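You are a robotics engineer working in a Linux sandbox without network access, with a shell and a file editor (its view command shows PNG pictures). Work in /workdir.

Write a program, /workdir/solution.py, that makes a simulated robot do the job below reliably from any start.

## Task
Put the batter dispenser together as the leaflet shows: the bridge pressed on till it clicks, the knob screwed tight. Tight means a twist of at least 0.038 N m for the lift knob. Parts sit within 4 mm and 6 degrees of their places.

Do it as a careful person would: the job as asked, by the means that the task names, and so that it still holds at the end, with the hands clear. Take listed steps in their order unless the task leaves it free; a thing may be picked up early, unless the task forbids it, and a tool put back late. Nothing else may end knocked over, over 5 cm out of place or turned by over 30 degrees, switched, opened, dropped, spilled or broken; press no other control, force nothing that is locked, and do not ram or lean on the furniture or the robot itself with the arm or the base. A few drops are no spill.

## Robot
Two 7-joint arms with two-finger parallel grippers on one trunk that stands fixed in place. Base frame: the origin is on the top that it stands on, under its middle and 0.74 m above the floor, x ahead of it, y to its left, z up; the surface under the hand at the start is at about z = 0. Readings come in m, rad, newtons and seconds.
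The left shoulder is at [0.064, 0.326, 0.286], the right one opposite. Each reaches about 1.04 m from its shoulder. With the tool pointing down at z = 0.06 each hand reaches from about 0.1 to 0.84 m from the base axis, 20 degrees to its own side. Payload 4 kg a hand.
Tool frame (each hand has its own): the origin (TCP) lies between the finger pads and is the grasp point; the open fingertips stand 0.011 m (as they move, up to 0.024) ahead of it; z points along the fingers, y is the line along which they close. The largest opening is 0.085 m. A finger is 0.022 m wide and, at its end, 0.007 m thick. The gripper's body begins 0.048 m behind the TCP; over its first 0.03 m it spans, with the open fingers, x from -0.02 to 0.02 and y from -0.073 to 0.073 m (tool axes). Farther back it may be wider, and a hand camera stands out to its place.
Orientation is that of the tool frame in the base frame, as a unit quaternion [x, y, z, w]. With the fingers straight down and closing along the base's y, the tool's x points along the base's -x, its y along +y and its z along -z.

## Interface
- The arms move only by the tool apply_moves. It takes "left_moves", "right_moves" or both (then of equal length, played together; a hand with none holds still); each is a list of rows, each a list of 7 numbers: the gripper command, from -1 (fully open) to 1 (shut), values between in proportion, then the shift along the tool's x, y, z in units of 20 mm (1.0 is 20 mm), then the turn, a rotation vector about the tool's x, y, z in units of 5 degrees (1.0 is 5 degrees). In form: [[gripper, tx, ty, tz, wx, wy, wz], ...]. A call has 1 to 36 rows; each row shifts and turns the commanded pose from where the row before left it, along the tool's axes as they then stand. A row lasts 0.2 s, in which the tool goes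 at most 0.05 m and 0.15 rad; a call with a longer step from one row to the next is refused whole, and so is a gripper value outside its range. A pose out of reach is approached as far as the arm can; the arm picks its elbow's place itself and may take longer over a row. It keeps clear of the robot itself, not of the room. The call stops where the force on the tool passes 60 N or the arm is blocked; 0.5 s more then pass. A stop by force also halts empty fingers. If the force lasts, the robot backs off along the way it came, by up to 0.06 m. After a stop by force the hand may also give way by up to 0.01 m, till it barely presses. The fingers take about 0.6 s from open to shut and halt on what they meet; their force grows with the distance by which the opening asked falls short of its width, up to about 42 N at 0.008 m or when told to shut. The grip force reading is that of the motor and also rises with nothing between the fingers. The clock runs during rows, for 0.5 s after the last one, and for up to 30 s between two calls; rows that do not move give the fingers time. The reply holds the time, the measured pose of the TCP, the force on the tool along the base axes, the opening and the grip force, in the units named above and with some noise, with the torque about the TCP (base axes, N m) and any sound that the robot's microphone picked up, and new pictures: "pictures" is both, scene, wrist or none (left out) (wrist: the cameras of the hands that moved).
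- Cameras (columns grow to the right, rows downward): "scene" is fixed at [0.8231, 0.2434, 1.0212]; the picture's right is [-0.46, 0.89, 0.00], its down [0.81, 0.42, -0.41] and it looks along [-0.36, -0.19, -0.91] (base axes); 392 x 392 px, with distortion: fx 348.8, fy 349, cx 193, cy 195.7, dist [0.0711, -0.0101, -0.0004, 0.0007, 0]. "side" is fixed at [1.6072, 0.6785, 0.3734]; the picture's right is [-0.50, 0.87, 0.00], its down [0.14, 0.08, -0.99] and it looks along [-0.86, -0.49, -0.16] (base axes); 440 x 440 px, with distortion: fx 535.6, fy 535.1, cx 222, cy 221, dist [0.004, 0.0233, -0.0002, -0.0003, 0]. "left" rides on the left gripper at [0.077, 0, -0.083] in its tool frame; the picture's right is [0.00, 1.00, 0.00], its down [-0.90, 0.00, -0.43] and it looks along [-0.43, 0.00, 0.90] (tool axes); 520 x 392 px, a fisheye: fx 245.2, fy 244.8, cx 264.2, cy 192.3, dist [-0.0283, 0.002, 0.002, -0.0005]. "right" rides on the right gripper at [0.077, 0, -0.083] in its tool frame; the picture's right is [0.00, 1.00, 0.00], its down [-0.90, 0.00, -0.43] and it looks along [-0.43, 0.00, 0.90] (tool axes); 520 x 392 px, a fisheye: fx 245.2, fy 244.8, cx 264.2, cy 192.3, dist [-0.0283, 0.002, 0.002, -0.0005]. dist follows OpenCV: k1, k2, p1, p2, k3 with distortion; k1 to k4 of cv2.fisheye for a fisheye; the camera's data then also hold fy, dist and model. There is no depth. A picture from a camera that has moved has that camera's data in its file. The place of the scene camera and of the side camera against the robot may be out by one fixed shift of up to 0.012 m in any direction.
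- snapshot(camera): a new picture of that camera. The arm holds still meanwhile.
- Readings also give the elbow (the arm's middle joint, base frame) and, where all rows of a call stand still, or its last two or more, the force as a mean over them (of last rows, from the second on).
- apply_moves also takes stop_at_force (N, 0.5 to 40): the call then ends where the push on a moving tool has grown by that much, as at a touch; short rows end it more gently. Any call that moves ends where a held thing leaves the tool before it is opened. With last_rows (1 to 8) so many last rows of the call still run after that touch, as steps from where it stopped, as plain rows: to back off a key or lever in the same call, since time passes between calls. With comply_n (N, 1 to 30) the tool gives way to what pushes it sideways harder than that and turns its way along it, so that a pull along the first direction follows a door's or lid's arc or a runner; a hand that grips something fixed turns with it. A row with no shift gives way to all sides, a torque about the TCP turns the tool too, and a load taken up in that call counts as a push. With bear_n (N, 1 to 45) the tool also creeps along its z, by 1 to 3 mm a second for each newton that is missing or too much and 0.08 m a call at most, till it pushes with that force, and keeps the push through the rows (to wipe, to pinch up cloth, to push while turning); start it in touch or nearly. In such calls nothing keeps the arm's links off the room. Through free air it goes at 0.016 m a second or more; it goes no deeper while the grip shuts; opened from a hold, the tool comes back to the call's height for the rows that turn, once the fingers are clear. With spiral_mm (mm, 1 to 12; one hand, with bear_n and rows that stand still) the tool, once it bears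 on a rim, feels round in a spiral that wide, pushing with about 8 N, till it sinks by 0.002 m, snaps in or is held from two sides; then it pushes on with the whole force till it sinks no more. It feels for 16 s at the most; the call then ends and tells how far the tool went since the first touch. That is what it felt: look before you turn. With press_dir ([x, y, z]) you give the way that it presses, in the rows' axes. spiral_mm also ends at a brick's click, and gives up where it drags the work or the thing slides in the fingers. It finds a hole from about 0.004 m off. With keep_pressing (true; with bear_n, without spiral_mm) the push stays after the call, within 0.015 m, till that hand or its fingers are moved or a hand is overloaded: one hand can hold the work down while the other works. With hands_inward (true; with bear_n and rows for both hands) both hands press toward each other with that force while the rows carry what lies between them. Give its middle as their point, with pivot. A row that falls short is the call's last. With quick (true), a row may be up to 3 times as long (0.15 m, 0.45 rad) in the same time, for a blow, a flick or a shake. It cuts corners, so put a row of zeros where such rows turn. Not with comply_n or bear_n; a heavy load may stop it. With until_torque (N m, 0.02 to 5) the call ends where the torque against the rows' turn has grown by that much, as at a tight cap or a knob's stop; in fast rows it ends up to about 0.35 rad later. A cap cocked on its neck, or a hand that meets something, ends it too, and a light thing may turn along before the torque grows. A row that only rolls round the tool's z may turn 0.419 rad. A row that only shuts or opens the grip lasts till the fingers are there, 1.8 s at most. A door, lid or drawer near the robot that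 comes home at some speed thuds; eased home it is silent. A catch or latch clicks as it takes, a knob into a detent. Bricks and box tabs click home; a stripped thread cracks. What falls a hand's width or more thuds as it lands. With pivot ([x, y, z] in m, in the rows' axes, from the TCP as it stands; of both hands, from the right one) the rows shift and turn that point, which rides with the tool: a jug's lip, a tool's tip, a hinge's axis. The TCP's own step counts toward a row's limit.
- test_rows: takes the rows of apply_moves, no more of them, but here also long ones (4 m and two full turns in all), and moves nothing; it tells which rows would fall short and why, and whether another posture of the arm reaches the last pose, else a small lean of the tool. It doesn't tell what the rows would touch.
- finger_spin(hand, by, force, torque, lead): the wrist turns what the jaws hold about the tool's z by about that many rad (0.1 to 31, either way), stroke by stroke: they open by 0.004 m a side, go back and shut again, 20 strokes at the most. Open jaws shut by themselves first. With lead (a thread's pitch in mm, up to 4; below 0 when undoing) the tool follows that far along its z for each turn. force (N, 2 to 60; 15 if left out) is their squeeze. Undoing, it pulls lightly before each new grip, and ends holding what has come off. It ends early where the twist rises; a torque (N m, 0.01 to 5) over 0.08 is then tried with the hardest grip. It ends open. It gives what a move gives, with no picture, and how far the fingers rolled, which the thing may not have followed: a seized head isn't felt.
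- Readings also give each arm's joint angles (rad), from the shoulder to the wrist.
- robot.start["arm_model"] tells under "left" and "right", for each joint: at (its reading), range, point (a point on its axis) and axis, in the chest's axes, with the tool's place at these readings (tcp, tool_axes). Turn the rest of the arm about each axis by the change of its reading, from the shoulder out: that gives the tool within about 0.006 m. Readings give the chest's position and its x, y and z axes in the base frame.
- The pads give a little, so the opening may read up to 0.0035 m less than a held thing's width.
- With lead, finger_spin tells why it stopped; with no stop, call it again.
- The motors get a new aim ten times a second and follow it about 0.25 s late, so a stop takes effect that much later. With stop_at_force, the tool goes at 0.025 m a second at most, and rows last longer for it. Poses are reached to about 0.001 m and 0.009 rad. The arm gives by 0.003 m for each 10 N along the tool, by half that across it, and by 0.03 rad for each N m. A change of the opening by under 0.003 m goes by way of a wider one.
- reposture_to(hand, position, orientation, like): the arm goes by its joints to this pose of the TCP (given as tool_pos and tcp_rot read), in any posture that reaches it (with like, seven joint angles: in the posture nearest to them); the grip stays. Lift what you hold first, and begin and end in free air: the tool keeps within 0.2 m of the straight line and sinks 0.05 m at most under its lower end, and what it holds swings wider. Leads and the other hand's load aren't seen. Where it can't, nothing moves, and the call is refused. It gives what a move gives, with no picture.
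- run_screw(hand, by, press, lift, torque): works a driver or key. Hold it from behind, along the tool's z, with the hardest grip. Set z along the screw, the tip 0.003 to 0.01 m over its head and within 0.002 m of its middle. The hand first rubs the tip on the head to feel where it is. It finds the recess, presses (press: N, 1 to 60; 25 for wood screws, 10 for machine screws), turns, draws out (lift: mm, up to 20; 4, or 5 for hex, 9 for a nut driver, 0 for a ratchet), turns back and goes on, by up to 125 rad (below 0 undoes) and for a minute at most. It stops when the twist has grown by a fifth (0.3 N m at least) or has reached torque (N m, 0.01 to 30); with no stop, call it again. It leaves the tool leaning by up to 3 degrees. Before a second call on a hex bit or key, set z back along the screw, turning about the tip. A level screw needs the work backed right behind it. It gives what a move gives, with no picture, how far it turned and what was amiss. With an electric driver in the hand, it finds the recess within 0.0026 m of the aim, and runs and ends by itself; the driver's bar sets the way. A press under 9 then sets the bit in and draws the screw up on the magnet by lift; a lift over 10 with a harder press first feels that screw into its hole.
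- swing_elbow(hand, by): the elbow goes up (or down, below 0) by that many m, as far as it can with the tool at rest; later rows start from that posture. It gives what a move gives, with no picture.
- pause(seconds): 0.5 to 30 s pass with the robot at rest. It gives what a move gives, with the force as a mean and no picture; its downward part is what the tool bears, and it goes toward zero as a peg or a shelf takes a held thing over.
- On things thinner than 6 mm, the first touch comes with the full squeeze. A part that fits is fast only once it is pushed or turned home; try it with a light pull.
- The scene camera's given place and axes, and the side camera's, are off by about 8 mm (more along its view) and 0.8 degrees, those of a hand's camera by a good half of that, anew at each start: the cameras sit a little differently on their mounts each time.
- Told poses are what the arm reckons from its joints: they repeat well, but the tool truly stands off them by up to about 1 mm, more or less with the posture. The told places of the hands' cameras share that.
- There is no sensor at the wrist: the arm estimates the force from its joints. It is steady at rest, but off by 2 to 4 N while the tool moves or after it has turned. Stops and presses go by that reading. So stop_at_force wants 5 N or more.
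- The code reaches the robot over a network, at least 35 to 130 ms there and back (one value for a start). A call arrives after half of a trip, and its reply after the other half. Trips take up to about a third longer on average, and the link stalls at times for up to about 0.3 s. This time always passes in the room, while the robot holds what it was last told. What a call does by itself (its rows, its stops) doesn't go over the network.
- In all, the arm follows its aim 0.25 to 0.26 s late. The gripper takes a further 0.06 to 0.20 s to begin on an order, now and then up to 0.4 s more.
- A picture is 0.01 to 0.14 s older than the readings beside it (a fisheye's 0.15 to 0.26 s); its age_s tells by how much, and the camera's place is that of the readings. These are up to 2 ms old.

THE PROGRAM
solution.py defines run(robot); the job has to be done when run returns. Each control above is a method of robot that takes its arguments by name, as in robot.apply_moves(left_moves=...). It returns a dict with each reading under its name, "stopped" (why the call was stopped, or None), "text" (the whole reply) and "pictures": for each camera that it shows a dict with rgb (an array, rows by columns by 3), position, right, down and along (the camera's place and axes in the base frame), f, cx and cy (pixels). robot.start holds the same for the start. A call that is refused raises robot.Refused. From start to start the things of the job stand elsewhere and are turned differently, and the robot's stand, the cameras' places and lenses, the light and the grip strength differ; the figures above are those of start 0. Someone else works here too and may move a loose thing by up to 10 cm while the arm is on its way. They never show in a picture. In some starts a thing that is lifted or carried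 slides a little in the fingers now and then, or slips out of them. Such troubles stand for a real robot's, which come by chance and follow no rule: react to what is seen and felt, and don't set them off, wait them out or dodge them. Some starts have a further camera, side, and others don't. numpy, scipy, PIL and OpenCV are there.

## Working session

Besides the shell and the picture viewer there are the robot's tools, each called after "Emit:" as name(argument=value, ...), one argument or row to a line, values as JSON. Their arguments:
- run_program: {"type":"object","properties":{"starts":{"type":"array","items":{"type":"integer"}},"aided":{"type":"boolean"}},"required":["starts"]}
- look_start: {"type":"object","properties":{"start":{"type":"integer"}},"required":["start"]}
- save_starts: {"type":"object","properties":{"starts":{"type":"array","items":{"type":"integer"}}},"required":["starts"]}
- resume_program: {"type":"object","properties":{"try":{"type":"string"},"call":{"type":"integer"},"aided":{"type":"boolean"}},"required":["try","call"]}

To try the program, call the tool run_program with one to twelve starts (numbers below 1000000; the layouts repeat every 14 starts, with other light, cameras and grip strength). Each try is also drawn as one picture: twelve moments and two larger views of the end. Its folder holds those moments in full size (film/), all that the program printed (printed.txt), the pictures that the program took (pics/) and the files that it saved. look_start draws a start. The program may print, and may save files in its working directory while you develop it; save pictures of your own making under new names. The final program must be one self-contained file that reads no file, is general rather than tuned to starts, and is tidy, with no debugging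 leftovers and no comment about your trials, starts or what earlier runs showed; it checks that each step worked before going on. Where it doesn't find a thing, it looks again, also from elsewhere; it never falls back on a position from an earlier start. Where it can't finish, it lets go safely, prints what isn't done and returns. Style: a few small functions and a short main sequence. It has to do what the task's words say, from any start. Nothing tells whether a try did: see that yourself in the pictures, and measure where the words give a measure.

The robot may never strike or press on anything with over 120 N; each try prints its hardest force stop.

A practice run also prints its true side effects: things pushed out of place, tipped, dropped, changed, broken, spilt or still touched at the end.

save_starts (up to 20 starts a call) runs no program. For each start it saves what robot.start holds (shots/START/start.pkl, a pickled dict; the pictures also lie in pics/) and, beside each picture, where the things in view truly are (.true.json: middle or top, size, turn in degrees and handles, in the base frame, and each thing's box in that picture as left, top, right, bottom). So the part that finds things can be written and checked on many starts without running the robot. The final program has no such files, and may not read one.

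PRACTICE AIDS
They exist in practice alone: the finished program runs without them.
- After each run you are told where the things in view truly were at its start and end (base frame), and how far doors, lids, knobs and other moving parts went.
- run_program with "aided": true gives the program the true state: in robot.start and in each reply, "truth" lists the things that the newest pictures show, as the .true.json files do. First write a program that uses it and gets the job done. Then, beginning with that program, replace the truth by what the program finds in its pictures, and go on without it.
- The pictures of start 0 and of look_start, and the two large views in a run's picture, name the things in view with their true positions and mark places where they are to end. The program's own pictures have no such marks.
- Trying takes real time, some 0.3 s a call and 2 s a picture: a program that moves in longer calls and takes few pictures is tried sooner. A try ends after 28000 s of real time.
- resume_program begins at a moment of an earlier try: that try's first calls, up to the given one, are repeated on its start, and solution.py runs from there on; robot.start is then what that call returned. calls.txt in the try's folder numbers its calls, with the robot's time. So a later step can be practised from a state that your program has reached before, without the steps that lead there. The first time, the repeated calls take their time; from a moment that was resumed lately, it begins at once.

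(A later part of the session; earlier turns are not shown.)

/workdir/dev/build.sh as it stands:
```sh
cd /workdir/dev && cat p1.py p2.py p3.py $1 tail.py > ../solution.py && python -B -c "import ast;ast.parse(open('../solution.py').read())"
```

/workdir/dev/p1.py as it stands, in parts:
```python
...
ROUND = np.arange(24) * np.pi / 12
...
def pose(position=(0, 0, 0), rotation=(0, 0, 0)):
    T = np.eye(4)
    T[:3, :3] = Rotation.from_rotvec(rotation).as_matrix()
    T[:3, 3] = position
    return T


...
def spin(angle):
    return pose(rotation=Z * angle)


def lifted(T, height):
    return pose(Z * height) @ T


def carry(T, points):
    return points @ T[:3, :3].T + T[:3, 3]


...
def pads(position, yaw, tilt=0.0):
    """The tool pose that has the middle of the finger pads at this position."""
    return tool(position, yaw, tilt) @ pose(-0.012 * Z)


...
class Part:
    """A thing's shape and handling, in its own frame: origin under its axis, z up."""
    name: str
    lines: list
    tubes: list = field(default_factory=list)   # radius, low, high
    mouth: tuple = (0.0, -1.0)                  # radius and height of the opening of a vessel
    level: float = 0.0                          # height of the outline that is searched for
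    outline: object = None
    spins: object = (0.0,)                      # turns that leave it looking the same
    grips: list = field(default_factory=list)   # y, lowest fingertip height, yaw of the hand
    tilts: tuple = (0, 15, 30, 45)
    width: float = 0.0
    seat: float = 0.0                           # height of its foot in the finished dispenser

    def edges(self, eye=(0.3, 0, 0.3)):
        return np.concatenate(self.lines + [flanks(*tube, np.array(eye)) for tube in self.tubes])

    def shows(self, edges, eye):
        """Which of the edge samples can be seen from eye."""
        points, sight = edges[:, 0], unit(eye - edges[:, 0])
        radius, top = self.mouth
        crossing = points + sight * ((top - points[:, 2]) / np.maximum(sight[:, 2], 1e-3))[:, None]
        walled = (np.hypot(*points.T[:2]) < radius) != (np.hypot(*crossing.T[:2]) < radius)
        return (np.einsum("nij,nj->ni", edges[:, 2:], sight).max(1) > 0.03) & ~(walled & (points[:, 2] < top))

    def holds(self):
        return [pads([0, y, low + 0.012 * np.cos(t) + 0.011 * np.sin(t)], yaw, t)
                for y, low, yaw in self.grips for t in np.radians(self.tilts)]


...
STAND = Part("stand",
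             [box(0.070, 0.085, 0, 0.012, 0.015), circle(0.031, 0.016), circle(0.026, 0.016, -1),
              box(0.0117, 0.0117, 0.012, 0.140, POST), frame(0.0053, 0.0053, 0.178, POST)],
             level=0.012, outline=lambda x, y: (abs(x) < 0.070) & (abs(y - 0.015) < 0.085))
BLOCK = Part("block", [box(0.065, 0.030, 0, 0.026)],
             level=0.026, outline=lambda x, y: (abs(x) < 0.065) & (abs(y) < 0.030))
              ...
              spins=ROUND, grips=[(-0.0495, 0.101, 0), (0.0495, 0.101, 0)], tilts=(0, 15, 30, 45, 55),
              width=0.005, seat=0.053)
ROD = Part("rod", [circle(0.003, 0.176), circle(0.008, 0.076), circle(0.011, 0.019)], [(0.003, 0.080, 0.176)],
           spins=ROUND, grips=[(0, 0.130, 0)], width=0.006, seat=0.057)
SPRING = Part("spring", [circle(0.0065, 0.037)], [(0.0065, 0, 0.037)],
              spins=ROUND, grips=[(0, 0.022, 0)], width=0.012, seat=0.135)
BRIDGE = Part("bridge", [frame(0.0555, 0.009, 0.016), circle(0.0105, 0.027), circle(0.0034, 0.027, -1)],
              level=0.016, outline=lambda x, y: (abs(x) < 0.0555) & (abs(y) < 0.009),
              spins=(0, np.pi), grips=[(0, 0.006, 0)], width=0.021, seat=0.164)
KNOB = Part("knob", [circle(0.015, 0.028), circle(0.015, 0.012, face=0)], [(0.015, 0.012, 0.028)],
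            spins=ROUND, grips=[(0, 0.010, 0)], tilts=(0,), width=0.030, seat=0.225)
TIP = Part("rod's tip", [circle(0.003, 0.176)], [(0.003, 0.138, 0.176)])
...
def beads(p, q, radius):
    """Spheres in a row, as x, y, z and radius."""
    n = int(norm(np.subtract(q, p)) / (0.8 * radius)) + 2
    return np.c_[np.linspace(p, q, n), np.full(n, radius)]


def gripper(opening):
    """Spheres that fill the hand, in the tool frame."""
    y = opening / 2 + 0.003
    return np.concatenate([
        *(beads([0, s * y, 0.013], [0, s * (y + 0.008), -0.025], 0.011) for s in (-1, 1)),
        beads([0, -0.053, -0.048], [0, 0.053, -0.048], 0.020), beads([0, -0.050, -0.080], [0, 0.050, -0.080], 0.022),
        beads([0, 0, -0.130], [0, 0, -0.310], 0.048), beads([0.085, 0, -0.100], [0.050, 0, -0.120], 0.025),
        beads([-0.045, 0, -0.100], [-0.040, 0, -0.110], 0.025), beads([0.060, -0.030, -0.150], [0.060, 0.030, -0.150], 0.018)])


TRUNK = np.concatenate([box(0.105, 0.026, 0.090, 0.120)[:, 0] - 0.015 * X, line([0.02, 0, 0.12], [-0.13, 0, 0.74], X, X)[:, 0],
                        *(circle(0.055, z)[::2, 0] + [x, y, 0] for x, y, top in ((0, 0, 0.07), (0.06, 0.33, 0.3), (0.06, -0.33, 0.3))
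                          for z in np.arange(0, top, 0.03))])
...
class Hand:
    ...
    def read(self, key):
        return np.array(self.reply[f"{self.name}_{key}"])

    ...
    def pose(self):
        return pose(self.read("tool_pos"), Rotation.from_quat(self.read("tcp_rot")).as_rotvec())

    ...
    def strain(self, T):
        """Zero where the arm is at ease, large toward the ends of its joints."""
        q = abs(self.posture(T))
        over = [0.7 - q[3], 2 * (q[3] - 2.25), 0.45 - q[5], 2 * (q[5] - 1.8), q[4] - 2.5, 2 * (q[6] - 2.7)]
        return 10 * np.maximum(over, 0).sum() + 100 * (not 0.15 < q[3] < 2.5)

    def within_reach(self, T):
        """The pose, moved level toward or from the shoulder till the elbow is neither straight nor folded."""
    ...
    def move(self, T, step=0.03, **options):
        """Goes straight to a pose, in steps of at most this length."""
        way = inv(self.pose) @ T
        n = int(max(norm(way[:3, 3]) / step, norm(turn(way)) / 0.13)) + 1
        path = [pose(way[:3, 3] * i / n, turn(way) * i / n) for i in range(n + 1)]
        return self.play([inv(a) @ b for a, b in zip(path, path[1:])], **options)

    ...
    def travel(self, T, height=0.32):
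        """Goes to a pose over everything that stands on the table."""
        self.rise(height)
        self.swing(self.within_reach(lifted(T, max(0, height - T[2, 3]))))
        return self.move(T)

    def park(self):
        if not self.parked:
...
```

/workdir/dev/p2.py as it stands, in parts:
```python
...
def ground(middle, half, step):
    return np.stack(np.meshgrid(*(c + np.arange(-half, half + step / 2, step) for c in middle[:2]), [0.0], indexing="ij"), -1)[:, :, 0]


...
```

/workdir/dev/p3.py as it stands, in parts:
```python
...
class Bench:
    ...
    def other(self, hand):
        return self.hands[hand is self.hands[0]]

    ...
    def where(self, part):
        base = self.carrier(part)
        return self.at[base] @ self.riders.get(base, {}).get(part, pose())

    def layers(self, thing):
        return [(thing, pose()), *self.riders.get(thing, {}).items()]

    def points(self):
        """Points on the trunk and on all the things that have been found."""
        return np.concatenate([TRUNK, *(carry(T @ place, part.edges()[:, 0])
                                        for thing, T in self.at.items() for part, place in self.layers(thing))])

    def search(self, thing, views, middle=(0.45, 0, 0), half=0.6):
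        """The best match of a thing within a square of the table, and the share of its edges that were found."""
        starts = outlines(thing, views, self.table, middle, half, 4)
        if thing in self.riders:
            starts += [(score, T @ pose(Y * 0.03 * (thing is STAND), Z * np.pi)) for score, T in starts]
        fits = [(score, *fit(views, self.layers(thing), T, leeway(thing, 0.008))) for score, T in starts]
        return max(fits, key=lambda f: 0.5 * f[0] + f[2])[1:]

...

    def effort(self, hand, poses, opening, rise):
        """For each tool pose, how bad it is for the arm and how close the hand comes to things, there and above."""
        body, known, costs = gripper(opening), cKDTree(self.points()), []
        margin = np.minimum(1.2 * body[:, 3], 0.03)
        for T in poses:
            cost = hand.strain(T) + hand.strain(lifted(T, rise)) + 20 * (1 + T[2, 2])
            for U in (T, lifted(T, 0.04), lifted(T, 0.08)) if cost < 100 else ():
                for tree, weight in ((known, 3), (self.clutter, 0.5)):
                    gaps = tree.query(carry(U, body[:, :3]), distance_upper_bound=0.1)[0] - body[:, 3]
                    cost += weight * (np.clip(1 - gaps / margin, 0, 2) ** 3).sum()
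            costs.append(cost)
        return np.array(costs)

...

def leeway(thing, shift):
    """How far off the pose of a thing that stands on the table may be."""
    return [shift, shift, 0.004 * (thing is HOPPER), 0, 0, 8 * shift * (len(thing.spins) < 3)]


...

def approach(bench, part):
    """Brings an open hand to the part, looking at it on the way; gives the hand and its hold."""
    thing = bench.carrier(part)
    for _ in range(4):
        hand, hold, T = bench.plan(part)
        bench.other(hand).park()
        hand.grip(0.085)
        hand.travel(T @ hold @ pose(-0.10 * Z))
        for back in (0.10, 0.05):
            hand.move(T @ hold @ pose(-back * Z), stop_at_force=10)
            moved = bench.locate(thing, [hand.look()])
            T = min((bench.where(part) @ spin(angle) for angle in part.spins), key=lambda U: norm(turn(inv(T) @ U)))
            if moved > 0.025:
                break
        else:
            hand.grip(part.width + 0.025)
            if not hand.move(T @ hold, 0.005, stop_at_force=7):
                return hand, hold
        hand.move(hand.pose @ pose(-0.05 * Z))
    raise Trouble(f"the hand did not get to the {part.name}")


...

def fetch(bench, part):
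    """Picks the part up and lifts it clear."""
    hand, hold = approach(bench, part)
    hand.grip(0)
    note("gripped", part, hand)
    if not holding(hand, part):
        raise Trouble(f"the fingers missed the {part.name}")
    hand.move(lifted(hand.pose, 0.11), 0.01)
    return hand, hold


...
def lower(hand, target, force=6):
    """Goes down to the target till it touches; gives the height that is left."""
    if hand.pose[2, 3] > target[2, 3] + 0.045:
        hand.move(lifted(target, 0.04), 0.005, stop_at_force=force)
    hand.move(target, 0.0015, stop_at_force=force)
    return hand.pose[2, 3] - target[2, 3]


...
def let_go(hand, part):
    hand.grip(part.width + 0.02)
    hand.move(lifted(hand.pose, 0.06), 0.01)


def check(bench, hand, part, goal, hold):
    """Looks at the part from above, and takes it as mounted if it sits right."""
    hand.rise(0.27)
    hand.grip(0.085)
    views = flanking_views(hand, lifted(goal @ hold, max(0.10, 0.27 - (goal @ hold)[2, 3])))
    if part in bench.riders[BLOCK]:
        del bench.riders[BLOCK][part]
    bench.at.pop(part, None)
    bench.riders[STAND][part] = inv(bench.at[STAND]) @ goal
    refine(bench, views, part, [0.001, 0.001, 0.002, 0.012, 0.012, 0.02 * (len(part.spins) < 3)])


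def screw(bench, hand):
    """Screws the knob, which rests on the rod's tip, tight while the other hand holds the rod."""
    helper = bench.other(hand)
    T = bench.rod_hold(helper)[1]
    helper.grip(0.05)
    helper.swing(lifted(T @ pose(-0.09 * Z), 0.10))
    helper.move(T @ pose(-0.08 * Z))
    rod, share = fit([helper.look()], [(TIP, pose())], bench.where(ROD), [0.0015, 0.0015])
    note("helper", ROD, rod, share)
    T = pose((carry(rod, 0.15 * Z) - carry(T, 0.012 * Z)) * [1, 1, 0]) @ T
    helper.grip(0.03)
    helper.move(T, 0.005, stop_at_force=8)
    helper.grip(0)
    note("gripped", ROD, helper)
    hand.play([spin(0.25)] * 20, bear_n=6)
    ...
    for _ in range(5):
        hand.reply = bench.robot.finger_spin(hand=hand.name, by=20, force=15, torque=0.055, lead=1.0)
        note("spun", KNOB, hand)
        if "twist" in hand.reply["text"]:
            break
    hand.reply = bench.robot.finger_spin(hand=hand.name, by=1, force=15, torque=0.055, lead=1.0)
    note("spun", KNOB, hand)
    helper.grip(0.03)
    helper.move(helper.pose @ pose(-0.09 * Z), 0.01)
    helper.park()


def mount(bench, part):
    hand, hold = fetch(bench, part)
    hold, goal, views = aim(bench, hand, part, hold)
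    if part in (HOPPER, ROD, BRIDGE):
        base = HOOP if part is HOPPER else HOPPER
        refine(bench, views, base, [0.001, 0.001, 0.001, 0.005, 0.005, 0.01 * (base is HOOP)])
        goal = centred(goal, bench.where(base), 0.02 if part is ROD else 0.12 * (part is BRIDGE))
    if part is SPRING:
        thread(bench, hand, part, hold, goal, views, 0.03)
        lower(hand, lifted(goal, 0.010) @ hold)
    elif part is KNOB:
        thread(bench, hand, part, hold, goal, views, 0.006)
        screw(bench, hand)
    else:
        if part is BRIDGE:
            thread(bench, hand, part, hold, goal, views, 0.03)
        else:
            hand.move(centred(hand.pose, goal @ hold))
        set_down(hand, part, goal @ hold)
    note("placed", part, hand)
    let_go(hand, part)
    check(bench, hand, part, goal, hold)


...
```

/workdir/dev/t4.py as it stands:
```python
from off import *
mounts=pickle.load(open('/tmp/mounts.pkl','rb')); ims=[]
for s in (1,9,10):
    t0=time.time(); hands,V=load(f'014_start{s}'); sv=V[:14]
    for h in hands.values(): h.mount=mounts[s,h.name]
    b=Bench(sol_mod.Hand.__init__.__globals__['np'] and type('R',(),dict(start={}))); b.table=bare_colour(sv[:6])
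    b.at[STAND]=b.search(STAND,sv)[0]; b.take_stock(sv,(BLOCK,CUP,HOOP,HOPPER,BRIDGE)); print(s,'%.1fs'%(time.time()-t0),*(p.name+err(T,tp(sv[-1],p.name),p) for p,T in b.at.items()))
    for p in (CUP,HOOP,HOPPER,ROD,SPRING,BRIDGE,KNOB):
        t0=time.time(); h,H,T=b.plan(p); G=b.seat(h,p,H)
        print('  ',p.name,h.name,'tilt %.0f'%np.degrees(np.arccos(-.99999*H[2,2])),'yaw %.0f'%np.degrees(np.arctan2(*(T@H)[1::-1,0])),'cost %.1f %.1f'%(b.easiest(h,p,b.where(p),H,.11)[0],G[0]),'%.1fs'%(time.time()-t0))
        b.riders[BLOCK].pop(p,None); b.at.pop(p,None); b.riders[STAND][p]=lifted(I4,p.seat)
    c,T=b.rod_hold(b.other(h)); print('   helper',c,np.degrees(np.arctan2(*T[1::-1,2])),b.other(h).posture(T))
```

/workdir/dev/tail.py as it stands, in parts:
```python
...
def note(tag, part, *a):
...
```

```bash
cd /workdir/dev && python - <<'EOF'
s=open('p1.py').read()
s=s.replace('''    seat: float = 0.0 ''','''    pull: float = 0.02                          # how far it must rise to come free where it lies
    seat: float = 0.0 ''')
s=s.replace("width=0.005, seat=0.053","width=0.005, pull=0.11, seat=0.053").replace("width=0.006, seat","width=0.006, pull=0.04, seat").replace("width=0.012, seat","width=0.012, pull=0.04, seat")
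s=s.replace("grips=[(0, 0.006, 0)], width=0.021","grips=[(0, 0.006, 0), (0, 0.0175, np.pi / 2)], width=0.021")
s=s.replace('''            spins=ROUND, grips=[(0, 0.010, 0)], tilts=(0,), width=0.030''','''            level=0.028, outline=lambda x, y: np.hypot(x, y) < 0.015,
            spins=ROUND, grips=[(0, 0.010, 0)], width=0.030''')
s=s.replace('''def carry(T''','''def backed(T, distance):
    return T @ pose(-Z * distance)


def carry(T''')
s=s.replace("        return self.move(T)\n\n    def park","        return self.move(T, stop_at_force=12)\n\n    def park")
s=s.replace("beads([0, -0.053, -0.048], [0, 0.053, -0.048], 0.020)","beads([0, -0.045 - y / 6, -0.048], [0, 0.045 + y / 6, -0.048], 0.020)")
open('p1.py','w').write(s)
s=open('p3.py').read()
a=s.index('    def points(self'); b=s.index('    def search(self')
s=s[:a]+'''    def points(self, without=None):
        """Points on the trunk and on all the things that have been found."""
        return np.concatenate([TRUNK, *(carry(T @ place, part.edges()[:, 0]) for thing, T in self.at.items()
                                        for part, place in self.layers(thing) if part is not without)])

'''+s[b:]
a=s.index('    def effort(self'); b=s.index('def leeway')
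s=s[:a]+'''    def efforts(self, hand, part, paths):
        """For each path of tool poses: how hard it is on the arm, and how close the hand comes to things."""
        body, known, costs = gripper(part.width + 0.02), cKDTree(self.points(part)), []
        margin = np.minimum(2 * body[:, 3] - 0.015, 0.03)
        for path in paths:
            cost = hand.strain(path[0]) + hand.strain(path[-1]) + 20 * (1 + path[0][2, 2])
            for T in path if cost < 100 else ():
                for tree, weight in ((known, 3), (self.clutter, 0.5)):
                    gaps = tree.query(carry(T, body[:, :3]), distance_upper_bound=0.1)[0] - body[:, 3]
                    cost += weight * (np.clip(1 - gaps / margin, 0, 2) ** 3).sum()
            costs.append(cost if cost < 100 else cost + 1000)
        return np.array(costs)

    def easiest(self, hand, part, T, hold, rise, back=0.0):
        """Among the poses of the part that look like T, the one that suits the hand best, with its cost."""
        alike = [T @ spin(angle) for angle in part.spins]
        costs = self.efforts(hand, part, [[U @ hold, *(backed(lifted(U @ hold, rise * f), back * f) for f in (0.3, 0.6, 1)),
                                           lifted(U @ hold, rise)] for U in alike])
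        return costs.min(), alike[costs.argmin()]

    def seat(self, hand, part, hold):
        return self.easiest(hand, part, lifted(self.at[STAND], part.seat), hold, max(0.06, 0.2 - part.seat))

    def rod_hold(self, hand):
        """The cost and the pose of the best level grip on the rod, between bridge and knob."""
        poses = [pads([*self.where(ROD)[:2, 3], 0.207], yaw, np.pi / 2) for yaw in ROUND]
        costs = self.efforts(hand, ROD, [[T, backed(T, 0.04), backed(T, 0.08)] for T in poses])
        return costs.min(), poses[costs.argmin()]

    def free_spot(self):
        """A clear place on the table that both hands reach."""
        cells = ground([0.35, 0], 0.25, 0.01).reshape(-1, 3)
        room = cKDTree(np.r_[self.points(), self.clutter.data][:, :2]).query(cells[:, :2])[0]
        return pose(cells[np.argmax(np.minimum(room, 0.1) - 0.1 * norm(cells - [0.32, 0, 0], axis=1))])

    def plan(self, part, spot=None):
        """The best way to take the part to its seat, or to a spot: cost, hand, hold and the part's pose."""
        choices = []
        for hand in self.hands:
            screwing = part is KNOB and spot is None
            extra = hand.parked + (max(0, self.rod_hold(self.other(hand))[0] - 20) if screwing else 0)
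            for hold in part.holds()[:1] if screwing else part.holds():
                cost, T = self.easiest(hand, part, self.where(part), hold, part.pull, 0.08)
                cost += (self.seat(hand, part, hold) if spot is None else self.easiest(hand, part, spot, hold, 0.08))[0]
                choices.append((cost + extra, hand, hold, T))
        note("plan", part, choices)
        return min(choices, key=lambda choice: choice[0])


'''+s[b:]
s=s.replace("def approach(bench, part):","def approach(bench, part, spot):").replace("hand, hold, T = bench.plan(part)","hand, hold, T = bench.plan(part, spot)[1:]")
s=s.replace("T @ hold @ pose(-0.10 * Z)","backed(T @ hold, 0.10)").replace("T @ hold @ pose(-back * Z)","backed(T @ hold, back)").replace("hand.pose @ pose(-0.05 * Z)","backed(hand.pose, 0.05)")
s=s.replace("def fetch(bench, part):","def fetch(bench, part, spot=None):").replace("approach(bench, part)\n","approach(bench, part, spot)\n")
s=s.replace("    hand.move(lifted(hand.pose, 0.11), 0.01)\n","    hand.move(lifted(hand.pose, part.pull), 0.01)\n    hand.move(hand.within_reach(backed(hand.pose, 0.06)))\n    bench.riders[BLOCK].pop(part, None)\n    bench.at.pop(part, None)\n")
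s=s.replace("""    if part in bench.riders[BLOCK]:
        del bench.riders[BLOCK][part]
    bench.at.pop(part, None)
""","")
s=s.replace("T @ pose(-0.09 * Z)","backed(T, 0.08)").replace("T @ pose(-0.08 * Z)","backed(T, 0.08)").replace("helper.pose @ pose(-0.09 * Z)","backed(helper.pose, 0.08)")
s=s.replace('''def mount(bench, part):
''','''def relay(bench, part):
    """Sets the part down on a clear spot, from where it can be taken in a better way."""
    spot = bench.free_spot()
    hand, hold = fetch(bench, part, spot)
    spot = bench.easiest(hand, part, spot, hold, 0.08)[1]
    hand.travel(lifted(spot @ hold, 0.05), 0.31 + hold[2, 3])
    lower(hand, lifted(spot @ hold, -0.002))
    bench.at[part] = spot
    let_go(hand, part)


def mount(bench, part):
    if bench.plan(part)[0] > 100:
        relay(bench, part)
''')
open('p3.py','w').write(s)
s=open('t4.py').read()
s=s.replace("h,H,T=b.plan(p)","c,h,H,T=b.plan(p)").replace("b.easiest(h,p,b.where(p),H,.11)[0]","c").replace("for s in (1,9,10)","for s in (1,2,9)").replace("'yaw %.0f'%","'hy %.0f'%np.degrees(np.arctan2(*H[1::-1,0])),'yaw %.0f'%")
open('t4.py','w').write(s)
EOF
python t4.py
```

```text
1 13.5s stand(-2.0 0.3 0.0 0.4d) block(-2.3 -0.6 0.0 -0.2d) cup(-2.6 0.2 0.0 ) hoop(-1.7 0.6 0.0 0.2d) hopper(-0.8 0.4 2.4 ) bridge(-2.5 0.3 0.0 -0.3d)
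   cup right tilt 0 hy 0 yaw -165 cost 0.5 0.5 0.4s
   hoop right tilt 0 hy 0 yaw -72 cost 0.0 0.0 0.1s
   hopper left tilt 0 hy 0 yaw -75 cost 0.6 0.0 0.6s
   rod left tilt 0 hy 0 yaw 171 cost 0.0 0.0 0.4s
   spring left tilt 30 hy 0 yaw -114 cost 9.4 6.7 0.4s
   bridge left tilt 45 hy 0 yaw 119 cost 44.6 13.8 0.1s
   knob left tilt 0 hy 0 yaw -114 cost 2.5 0.0 0.1s
   helper 22.492482932400225 119.99999999999999 [ 0.3517  0.9784  0.      2.0984  1.7423 -1.5819 -0.0638]
2 13.9s stand(0.8 -0.6 0.0 -0.4d) block(-0.9 -0.6 0.0 0.2d) cup(0.6 -1.7 0.0 ) hoop(0.4 -1.8 0.0 0.1d) hopper(1.7 -2.0 0.8 ) bridge(1.0 -1.5 0.0 -0.7d)
   cup right tilt 0 hy 0 yaw -75 cost 0.5 0.5 0.5s
   hoop left tilt 0 hy 0 yaw -65 cost 0.0 0.0 0.2s
   hopper right tilt 30 hy 0 yaw 30 cost 5.4 2.7 0.7s
   rod left tilt 0 hy 0 yaw -170 cost 0.0 0.0 0.4s
   spring left tilt 30 hy 0 yaw -170 cost 9.4 6.7 0.4s
   bridge right tilt 15 hy 90 yaw -40 cost 5.4 4.7 0.1s
   knob left tilt 0 hy 0 yaw -140 cost 4.3 0.0 0.1s
   helper 24.3334036623099 150.0 [ 0.6367  1.0931  0.      1.5247  1.9312 -1.7718 -0.487 ]
9 11.9s stand(0.8 -0.6 0.0 0.5d) block(1.1 -2.4 0.0 0.7d) cup(1.0 -0.8 0.0 ) hoop(-0.7 -1.2 0.0 0.2d) hopper(-0.7 -0.5 1.6 ) bridge(1.1 -1.3 0.0 0.7d)
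   cup left tilt 0 hy 0 yaw -75 cost 1.5 1.5 0.5s
   hoop right tilt 15 hy -90 yaw 179 cost 1.4 0.7 0.1s
   hopper right tilt 0 hy 0 yaw -75 cost -0.0 0.0 1.0s
   rod left tilt 15 hy 0 yaw -130 cost 3.4 0.7 0.3s
   spring left tilt 30 hy 0 yaw -130 cost 9.6 6.7 0.4s
   bridge left tilt 15 hy 90 yaw 12 cost 5.5 4.7 0.1s
   knob left tilt 0 hy 0 yaw -70 cost 1221.9 0.0 0.1s
   helper 27.85220149063073 119.99999999999999 [ 0.1535  1.0198  0.      2.4351  1.9243 -1.4591  0.2934]
```

```bash
cd /workdir/dev && python - <<'EOF'
s=open('p3.py').read()
s=s.replace('''        """Points on the trunk and on all the things that have been found."""
        return np.concatenate([TRUNK, *(carry(T @ place, part.edges()[:, 0]) for thing, T in self.at.items()
                                        for part, place in self.layers(thing) if part is not without)])
''','''        """Points on the trunk and on the things that have been found; the mounted rod is never in the way."""
        return np.concatenate([TRUNK, *(carry(T @ place, part.edges()[:, 0]) for thing, T in self.at.items()
                                        for part, place in self.layers(thing)
                                        if part is not without and (thing, part) != (STAND, ROD))])
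''')
open('p3.py','w').write(s)
EOF
python t4.py | grep -E "spring|bridge "; sh build.sh
```

```text
   spring left tilt 0 hy 0 yaw -114 cost 0.0 0.0 0.4s
   bridge left tilt 45 hy 0 yaw 119 cost 44.5 13.7 0.1s
   spring left tilt 0 hy 0 yaw -170 cost 1.2 1.2 0.5s
   bridge right tilt 0 hy 0 yaw 50 cost 0.0 0.0 0.1s
   spring left tilt 15 hy 0 yaw -130 cost 1.9 0.7 0.4s
   bridge left tilt 0 hy 90 yaw -168 cost 0.0 0.0 0.1s
```

Emit:
run_program(
  starts=[4,2],
  aided=true,
)

```text
start 4: the program crashed; ended at 282 s after 107 calls; force stops 0; side effects: none; picture: runs/015_start4/film.png
truly, at the start (base frame, m): dispenser stand middle [0.289, 0.02, 0.089], turned -66.0 degrees; drip cup middle [0.141, -0.178, 0.015], turned -8.0 degrees; hoop bracket middle [0.343, 0.283, 0.017], turned 95.0 degrees; batter hopper middle [0.317, 0.512, 0.069], turned -68.0 degrees; valve rod middle [0.356, -0.239, 0.096], turned -60.0 degrees; valve spring middle [0.377, -0.276, 0.045], turned -60.0 degrees; guide bridge middle [0.431, -0.08, 0.014], turned -94.0 degrees; lift knob middle [0.398, -0.312, 0.04], turned -60.0 degrees; leaflet middle [0.61, 0.187, 0.133], turned -94.0 degrees; parts block middle [0.377, -0.276, 0.023], turned -60.0 degrees; draining pot middle [0.317, 0.512, 0.052], turned -68.0 degrees
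truly, at the end (base frame, m): dispenser stand middle [0.289, 0.02, 0.089], turned -66.0 degrees; drip cup middle [0.275, 0.015, 0.027], turned -135.0 degrees; hoop bracket middle [0.332, 0.281, 0.017], turned 89.0 degrees; batter hopper middle [0.317, 0.512, 0.069], turned -68.0 degrees; valve rod middle [0.356, -0.239, 0.096], turned -60.0 degrees; valve spring middle [0.377, -0.276, 0.045], turned -60.0 degrees; guide bridge middle [0.431, -0.08, 0.014], turned -94.0 degrees; lift knob middle [0.398, -0.312, 0.04], turned -60.0 degrees; draining pot middle [0.317, 0.512, 0.052], turned -68.0 degrees; leaflet middle [0.61, 0.187, 0.133], turned -94.0 degrees
Traceback (most recent call last):
  File "solution.py", line 902, in run
    try: _run(SPY[0])
         ~~~~^^^^^^^^
  File "solution.py", line 844, in run
    mount(bench, part)
    ~~~~~^^^^^^^^^^^^^
  File "solution.py", line 813, in mount
    hand, hold = fetch(bench, part)
                 ~~~~~^^^^^^^^^^^^^
  File "solution.py", line 657, in fetch
    raise Trouble(f"the fingers missed the {part.name}")
<run_path>.Trouble: the fingers missed the hoop

start 2: the program crashed; ended at 419 s after 162 calls; force stops 0; side effects: bd hopper is still touched; picture: runs/015_start2/film.png
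truly, at the start (base frame, m): dispenser stand middle [0.213, 0.133, 0.089], turned -159.0 degrees; drip cup middle [0.396, 0.11, 0.015], turned -114.0 degrees; hoop bracket middle [0.44, -0.066, 0.017], turned -65.0 degrees; batter hopper middle [0.829, -0.074, 0.069], turned -153.0 degrees; valve rod middle [0.174, -0.097, 0.096], turned -170.0 degrees; valve spring middle [0.133, -0.105, 0.045], turned -170.0 degrees; guide bridge middle [0.551, 0.132, 0.014], turned 51.0 degrees; lift knob middle [0.091, -0.112, 0.04], turned -170.0 degrees; leaflet middle [0.597, -0.281, 0.133], turned -177.0 degrees; parts block middle [0.133, -0.105, 0.023], turned -170.0 degrees; draining pot middle [0.829, -0.074, 0.052], turned -153.0 degrees
truly, at the end (base frame, m): dispenser stand middle [0.213, 0.133, 0.089], turned -159.0 degrees; drip cup middle [0.208, 0.146, 0.027], turned 27.0 degrees; hoop bracket middle [0.216, 0.131, 0.157], turned -161.0 degrees; batter hopper middle [0.212, 0.148, 0.114], turned -60.0 degrees; valve rod middle [0.174, -0.097, 0.096], turned -170.0 degrees; valve spring middle [0.133, -0.105, 0.045], turned -170.0 degrees; guide bridge middle [0.551, 0.132, 0.014], turned 51.0 degrees; lift knob middle [0.091, -0.112, 0.04], turned -170.0 degrees; parts block middle [0.133, -0.105, 0.023], turned -170.0 degrees
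Traceback (most recent call last):
  File "solution.py", line 902, in run
    try: _run(SPY[0])
         ~~~~^^^^^^^^
  File "solution.py", line 844, in run
    mount(bench, part)
    ~~~~~^^^^^^^^^^^^^
  File "solution.py", line 830, in mount
    set_down(hand, part, goal @ hold)
    ~~~~~~~~^^^^^^^^^^^^^^^^^^^^^^^^^
  File "solution.py", line 739, in set_down
    raise Trouble(f"the {part.name} does not go in")
<run_path>.Trouble: the hopper does not go in
```

```bash
cd /workdir; cut -c1-230 runs/015_start4/dev.txt; echo; sed -n '/^plan cup/,$p' runs/015_start2/dev.txt | cut -c1-260
```

```text
calibrate stand #41 v11 0.91 err(0.4 1.7 0.0 -0.9d) tilt 0.0/0
calibrate stand #55 v15 0.92 err(-0.3 1.3 0.0 -0.3d) tilt 0.0/0
stock block #57 v15 0.89 err(-1.0 0.2 0.0 -0.0d) tilt 0.0/0
stock cup #57 v15 0.85 err(-1.3 1.3 0.0) tilt 0.0/0
stock hoop #57 v15 0.76 err(1.2 1.8 0.0 -15.6d) tilt 0.0/0
stock hopper #57 v15 0.92 err(3.0 2.9 1.2) tilt 0.0/0
stock bridge #57 v15 0.93 err(-0.9 -0.1 -0.0 -0.1d) tilt 0.0/0

plan cup left cost 1.5 tilt 0

plan cup left cost 1.5 tilt 0
locate cup #63 v16 0.89 err(0.5 1.6 0.0) tilt 0.0/0
locate cup #66 v17 0.68 err(0.5 1.4 0.0) tilt 0.0/0
gripped cup #69 198s l [ 0.1413 -0.1766  0.0326] F [-0.1  0.5 -1.8] w 0.0505 43.1 true [0.142, -0.177, 0.015] [0.0, 0.03] -8.0 0
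in hand cup #80 v19 0.78 err(-0.1 0.2 0.4) tilt 0.5/0 d [-0.7  0.4 -0.5] [-0.2  0.2 -0. ]
locate stand #80 v19 0.95 err(0.3 1.7 0.0 -0.9d) tilt 0.0/0
   #83 236s apply_moves locate stand stopped in row 26 (left hand): the force on the tool changed by as much as was asked; the commanded pose now lies on the row's line, as far along as the tool got
placed cup #83 236s l [0.2746 0.0155 0.0448] F [-1.2 -0.8  0.2] w 0.0505 43.2 true [0.275, 0.015, 0.027] [0.012, 0.042] -135.0 0
refine cup #93 v21 0.95 err(0.5 0.8 -0.2) tilt 0.3/0

plan hoop right cost 1.0 tilt 0

plan hoop right cost 1.0 tilt 0
locate hoop #101 v22 0.83 err(1.3 -0.3 0.0 -15.8d) tilt 0.0/0
locate hoop #104 v23 0.67 err(1.8 0.5 0.0 15.1d) tilt 0.0/0
gripped hoop #107 282s r [0.2875 0.2572 0.0352] F [-1.9  0.8 -1.9] w 0.0 35.9 true [0.332, 0.281, 0.017] [0.0, 0.034] 89.0 0

plan cup right cost 1.5 tilt 0

plan cup right cost 1.5 tilt 0
   #58 173s apply_moves plan cup stops so far: 1
   #59 179s reposture_to plan cup stops so far: 1
   #60 187s apply_moves plan cup stops so far: 1
   #61 188s apply_moves plan cup stops so far: 1
   #62 189s pause plan cup stops so far: 1
locate cup #63 v16 0.71 err(1.1 -1.8 0.0) tilt 0.0/0
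   #64 192s apply_moves locate cup stops so far: 1
   #65 193s pause locate cup stops so far: 1
locate cup #66 v17 0.87 err(0.6 -1.5 0.0) tilt 0.0/0
   #67 194s apply_moves locate cup stops so far: 1
   #68 197s apply_moves locate cup stops so far: 1
   #69 198s apply_moves locate cup stops so far: 1
gripped cup #69 198s r [0.3969 0.1083 0.0321] F [-1.3 -0.5  1.1] w 0.0504 38.6 true [0.396, 0.11, 0.015] [0.0, 0.03] -114.0 0
   #70 199s apply_moves gripped cup stops so far: 1
   #71 200s apply_moves gripped cup stops so far: 1
   #72 203s apply_moves gripped cup stops so far: 1
   #73 209s reposture_to gripped cup stops so far: 1
   #74 214s apply_moves gripped cup stops so far: 1
   #75 216s apply_moves gripped cup stops so far: 1
   #76 217s pause gripped cup stops so far: 1
   #78 218s apply_moves gripped cup stops so far: 1
   #79 219s pause gripped cup stops so far: 1
in hand cup #80 v19 0.90 err(0.6 -0.2 1.7) tilt 1.0/0 d [-0.8  0.7 -1.2] [-0.1  0.6  0. ]
locate stand #80 v19 0.95 err(1.9 -0.7 0.0 -0.4d) tilt 0.0/0
   #81 220s apply_moves locate stand stops so far: 1
   #82 228s apply_moves locate stand stops so far: 1
   #83 234s apply_moves locate stand stops so far: 1 | stopped in row 26 (right hand): the force on the tool changed by as much as was asked; the commanded pose now lies on the row's line, as far along as the tool got
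placed cup #83 234s r [0.2088 0.1467 0.0443] F [0.2 0.6 0.2] w 0.0504 38.8 true [0.208, 0.146, 0.027] [0.012, 0.042] 27.0 0
   #84 235s apply_moves placed cup stops so far: 1
   #85 237s apply_moves placed cup stops so far: 1
   #86 238s apply_moves placed cup stops so far: 1
   #87 240s apply_moves placed cup stops so far: 1
   #88 241s apply_moves placed cup stops so far: 1
   #89 242s pause placed cup stops so far: 1
   #91 244s apply_moves placed cup stops so far: 1
   #92 245s pause placed cup stops so far: 1
refine cup #93 v21 0.83 err(1.6 -0.4 0.9) tilt 0.4/0

plan hoop right cost 0.0 tilt 0

plan hoop right cost 0.0 tilt 0
   #94 246s apply_moves plan hoop stops so far: 1
   #95 247s apply_moves plan hoop stops so far: 1
   #96 252s reposture_to plan hoop stops so far: 1
   #97 260s apply_moves plan hoop stops so far: 1
   #98 260s apply_moves plan hoop stops so far: 1
   #99 262s pause plan hoop stops so far: 1
locate hoop #100 v22 0.91 err(0.5 -0.7 0.0 -0.3d) tilt 0.0/0
   #101 264s apply_moves locate hoop stops so far: 1
   #102 265s pause locate hoop stops so far: 1
locate hoop #103 v23 0.71 err(0.2 -0.6 0.0 -0.1d) tilt 0.0/0
   #104 267s apply_moves locate hoop stops so far: 1
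   #105 269s apply_moves locate hoop stops so far: 1
   #106 271s apply_moves locate hoop stops so far: 1
gripped hoop #106 271s r [ 0.4968 -0.0404  0.035 ] F [-0.1  0.3 -0.3] w 0.028 38.5 true [0.44, -0.066, 0.017] [0.0, 0.034] -65.0 0
   #107 272s apply_moves gripped hoop stops so far: 1
   #108 273s apply_moves gripped hoop stops so far: 1
   #109 276s apply_moves gripped hoop stops so far: 1
   #110 288s reposture_to gripped hoop stops so far: 1
   #111 293s apply_moves gripped hoop stops so far: 1
   #112 294s apply_moves gripped hoop stops so far: 1
   #113 295s pause gripped hoop stops so far: 1
   #115 297s apply_moves gripped hoop stops so far: 1
   #116 298s pause gripped hoop stops so far: 1
in hand hoop #117 v25 0.88 err(0.8 -0.5 2.7 -0.3d) tilt 0.6/0 d [-0.1 -0.2 -1.2] [-0.5  0.   0.1]
locate stand #117 v25 0.92 err(1.9 -0.9 0.0 -0.9d) tilt 0.0/0
   #118 299s apply_moves locate stand stops so far: 1
   #119 301s apply_moves locate stand stops so far: 1
   #120 307s apply_moves locate stand stops so far: 1 | stopped in row 27 (right hand): the force on the tool changed by as much as was asked; the commanded pose now lies on the row's line, as far along as the tool got
placed hoop #120 307s r [0.2365 0.0717 0.1751] F [-0.8  0.3  0.5] w 0.028 38.5 true [0.215, 0.131, 0.157] [0.14, 0.174] -160.0 0
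   #121 308s apply_moves placed hoop stops so far: 1
   #122 310s apply_moves placed hoop stops so far: 1
   #123 311s apply_moves placed hoop stops so far: 1
   #124 312s apply_moves placed hoop stops so far: 1
   #125 314s apply_moves placed hoop stops so far: 1
   #126 315s pause placed hoop stops so far: 1
   #128 316s apply_moves placed hoop stops so far: 1
   #129 317s pause placed hoop stops so far: 1
refine hoop #130 v27 0.91 err(0.9 -0.9 2.9 -0.8d) tilt 0.7/1

plan hopper right cost 5.4 tilt 30

plan hopper right cost 5.4 tilt 30
   #131 319s apply_moves plan hopper stops so far: 1
   #132 320s apply_moves plan hopper stops so far: 1
   #133 327s reposture_to plan hopper stops so far: 1
   #134 332s apply_moves plan hopper stops so far: 1
   #135 333s apply_moves plan hopper stops so far: 1
   #136 334s pause plan hopper stops so far: 1
locate hopper #137 v28 0.85 err(0.9 -0.8 3.5) tilt 0.0/0
   #138 336s apply_moves locate hopper stops so far: 1
   #139 338s pause locate hopper stops so far: 1
locate hopper #140 v29 0.86 err(1.2 -0.8 3.8) tilt 0.0/0
   #141 339s apply_moves locate hopper stops so far: 1
   #142 342s apply_moves locate hopper stops so far: 1
   #143 343s apply_moves locate hopper stops so far: 1
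gripped hopper #143 343s r [ 0.8001 -0.0345  0.1398] F [-1.  -0.2 -0.5] w 0.0052 36.6 true [0.831, -0.072, 0.07] [0.009, 0.131] -151.0 1
   #144 346s apply_moves gripped hopper stops so far: 1
   #145 347s apply_moves gripped hopper stops so far: 1
   #146 348s apply_moves gripped hopper stops so far: 1
   #147 352s reposture_to gripped hopper stops so far: 1
   #148 357s apply_moves gripped hopper stops so far: 1
   #149 359s apply_moves gripped hopper stops so far: 1
   #150 360s pause gripped hopper stops so far: 1
   #152 362s apply_moves gripped hopper stops so far: 1
   #153 363s pause gripped hopper stops so far: 1
in hand hopper #154 v31 0.83 err(0.7 -0.6 5.1) tilt 0.5/2 d [ 1.3 -0.4  0.7] [-0.3 -0.2 -0.3]
locate stand #154 v31 0.78 err(2.2 -1.8 0.0 -0.8d) tilt 0.0/0
refine hoop #154 v31 0.77 err(1.2 -1.8 2.8 -0.7d) tilt 0.7/1
   #155 364s apply_moves refine hoop stops so far: 1
   #156 370s apply_moves refine hoop stops so far: 1
   #157 375s apply_moves refine hoop stops so far: 1 | stopped in row 25 (right hand): the force on the tool changed by as much as was asked; the commanded pose now lies on the row's line, as far along as the tool got
   #158 393s apply_moves refine hoop the right tool went since the first touch: [0.0005, 0.0031, -0.0015] | stops so far: 1
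felt hopper #158 393s r [0.1739 0.1141 0.1828] F [ 0.8 -2.5  5.4] w 0.0052 37.2 true [0.209, 0.147, 0.113] [0.051, 0.175] -55.0 2
   #159 394s apply_moves felt hopper stops so far: 1 | stopped in row 4 (right hand): the force on the tool changed by as much as was asked; the commanded pose now lies on the row's line, as far along as the tool got
   #160 400s apply_moves felt hopper the right tool went since the first touch: [-0.0013, -0.0026, 0.0007] | stops so far: 1 | stopped in row 8 (right hand): it sank and bears again, or is held from two sides; the commanded pose is now the measured one
felt hopper #160 400s r [0.1728 0.1119 0.1836] F [-0.2  2.7 -1.6] w 0.0052 36.3 true [0.209, 0.147, 0.115] [0.053, 0.178] -56.0 2
   #161 402s apply_moves felt hopper stops so far: 1 | stopped in row 4 (right hand): the force on the tool changed by as much as was asked; the commanded pose now lies on the row's line, as far along as the tool got
   #162 419s apply_moves felt hopper the right tool went since the first touch: [0.0017, 0.0049, 0.0002] | stops so far: 1
felt hopper #162 419s r [0.1744 0.1172 0.1834] F [-3.7  0.9  6.1] w 0.0052 36.7 true [0.212, 0.148, 0.114] [0.052, 0.175] -60.0 1
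```

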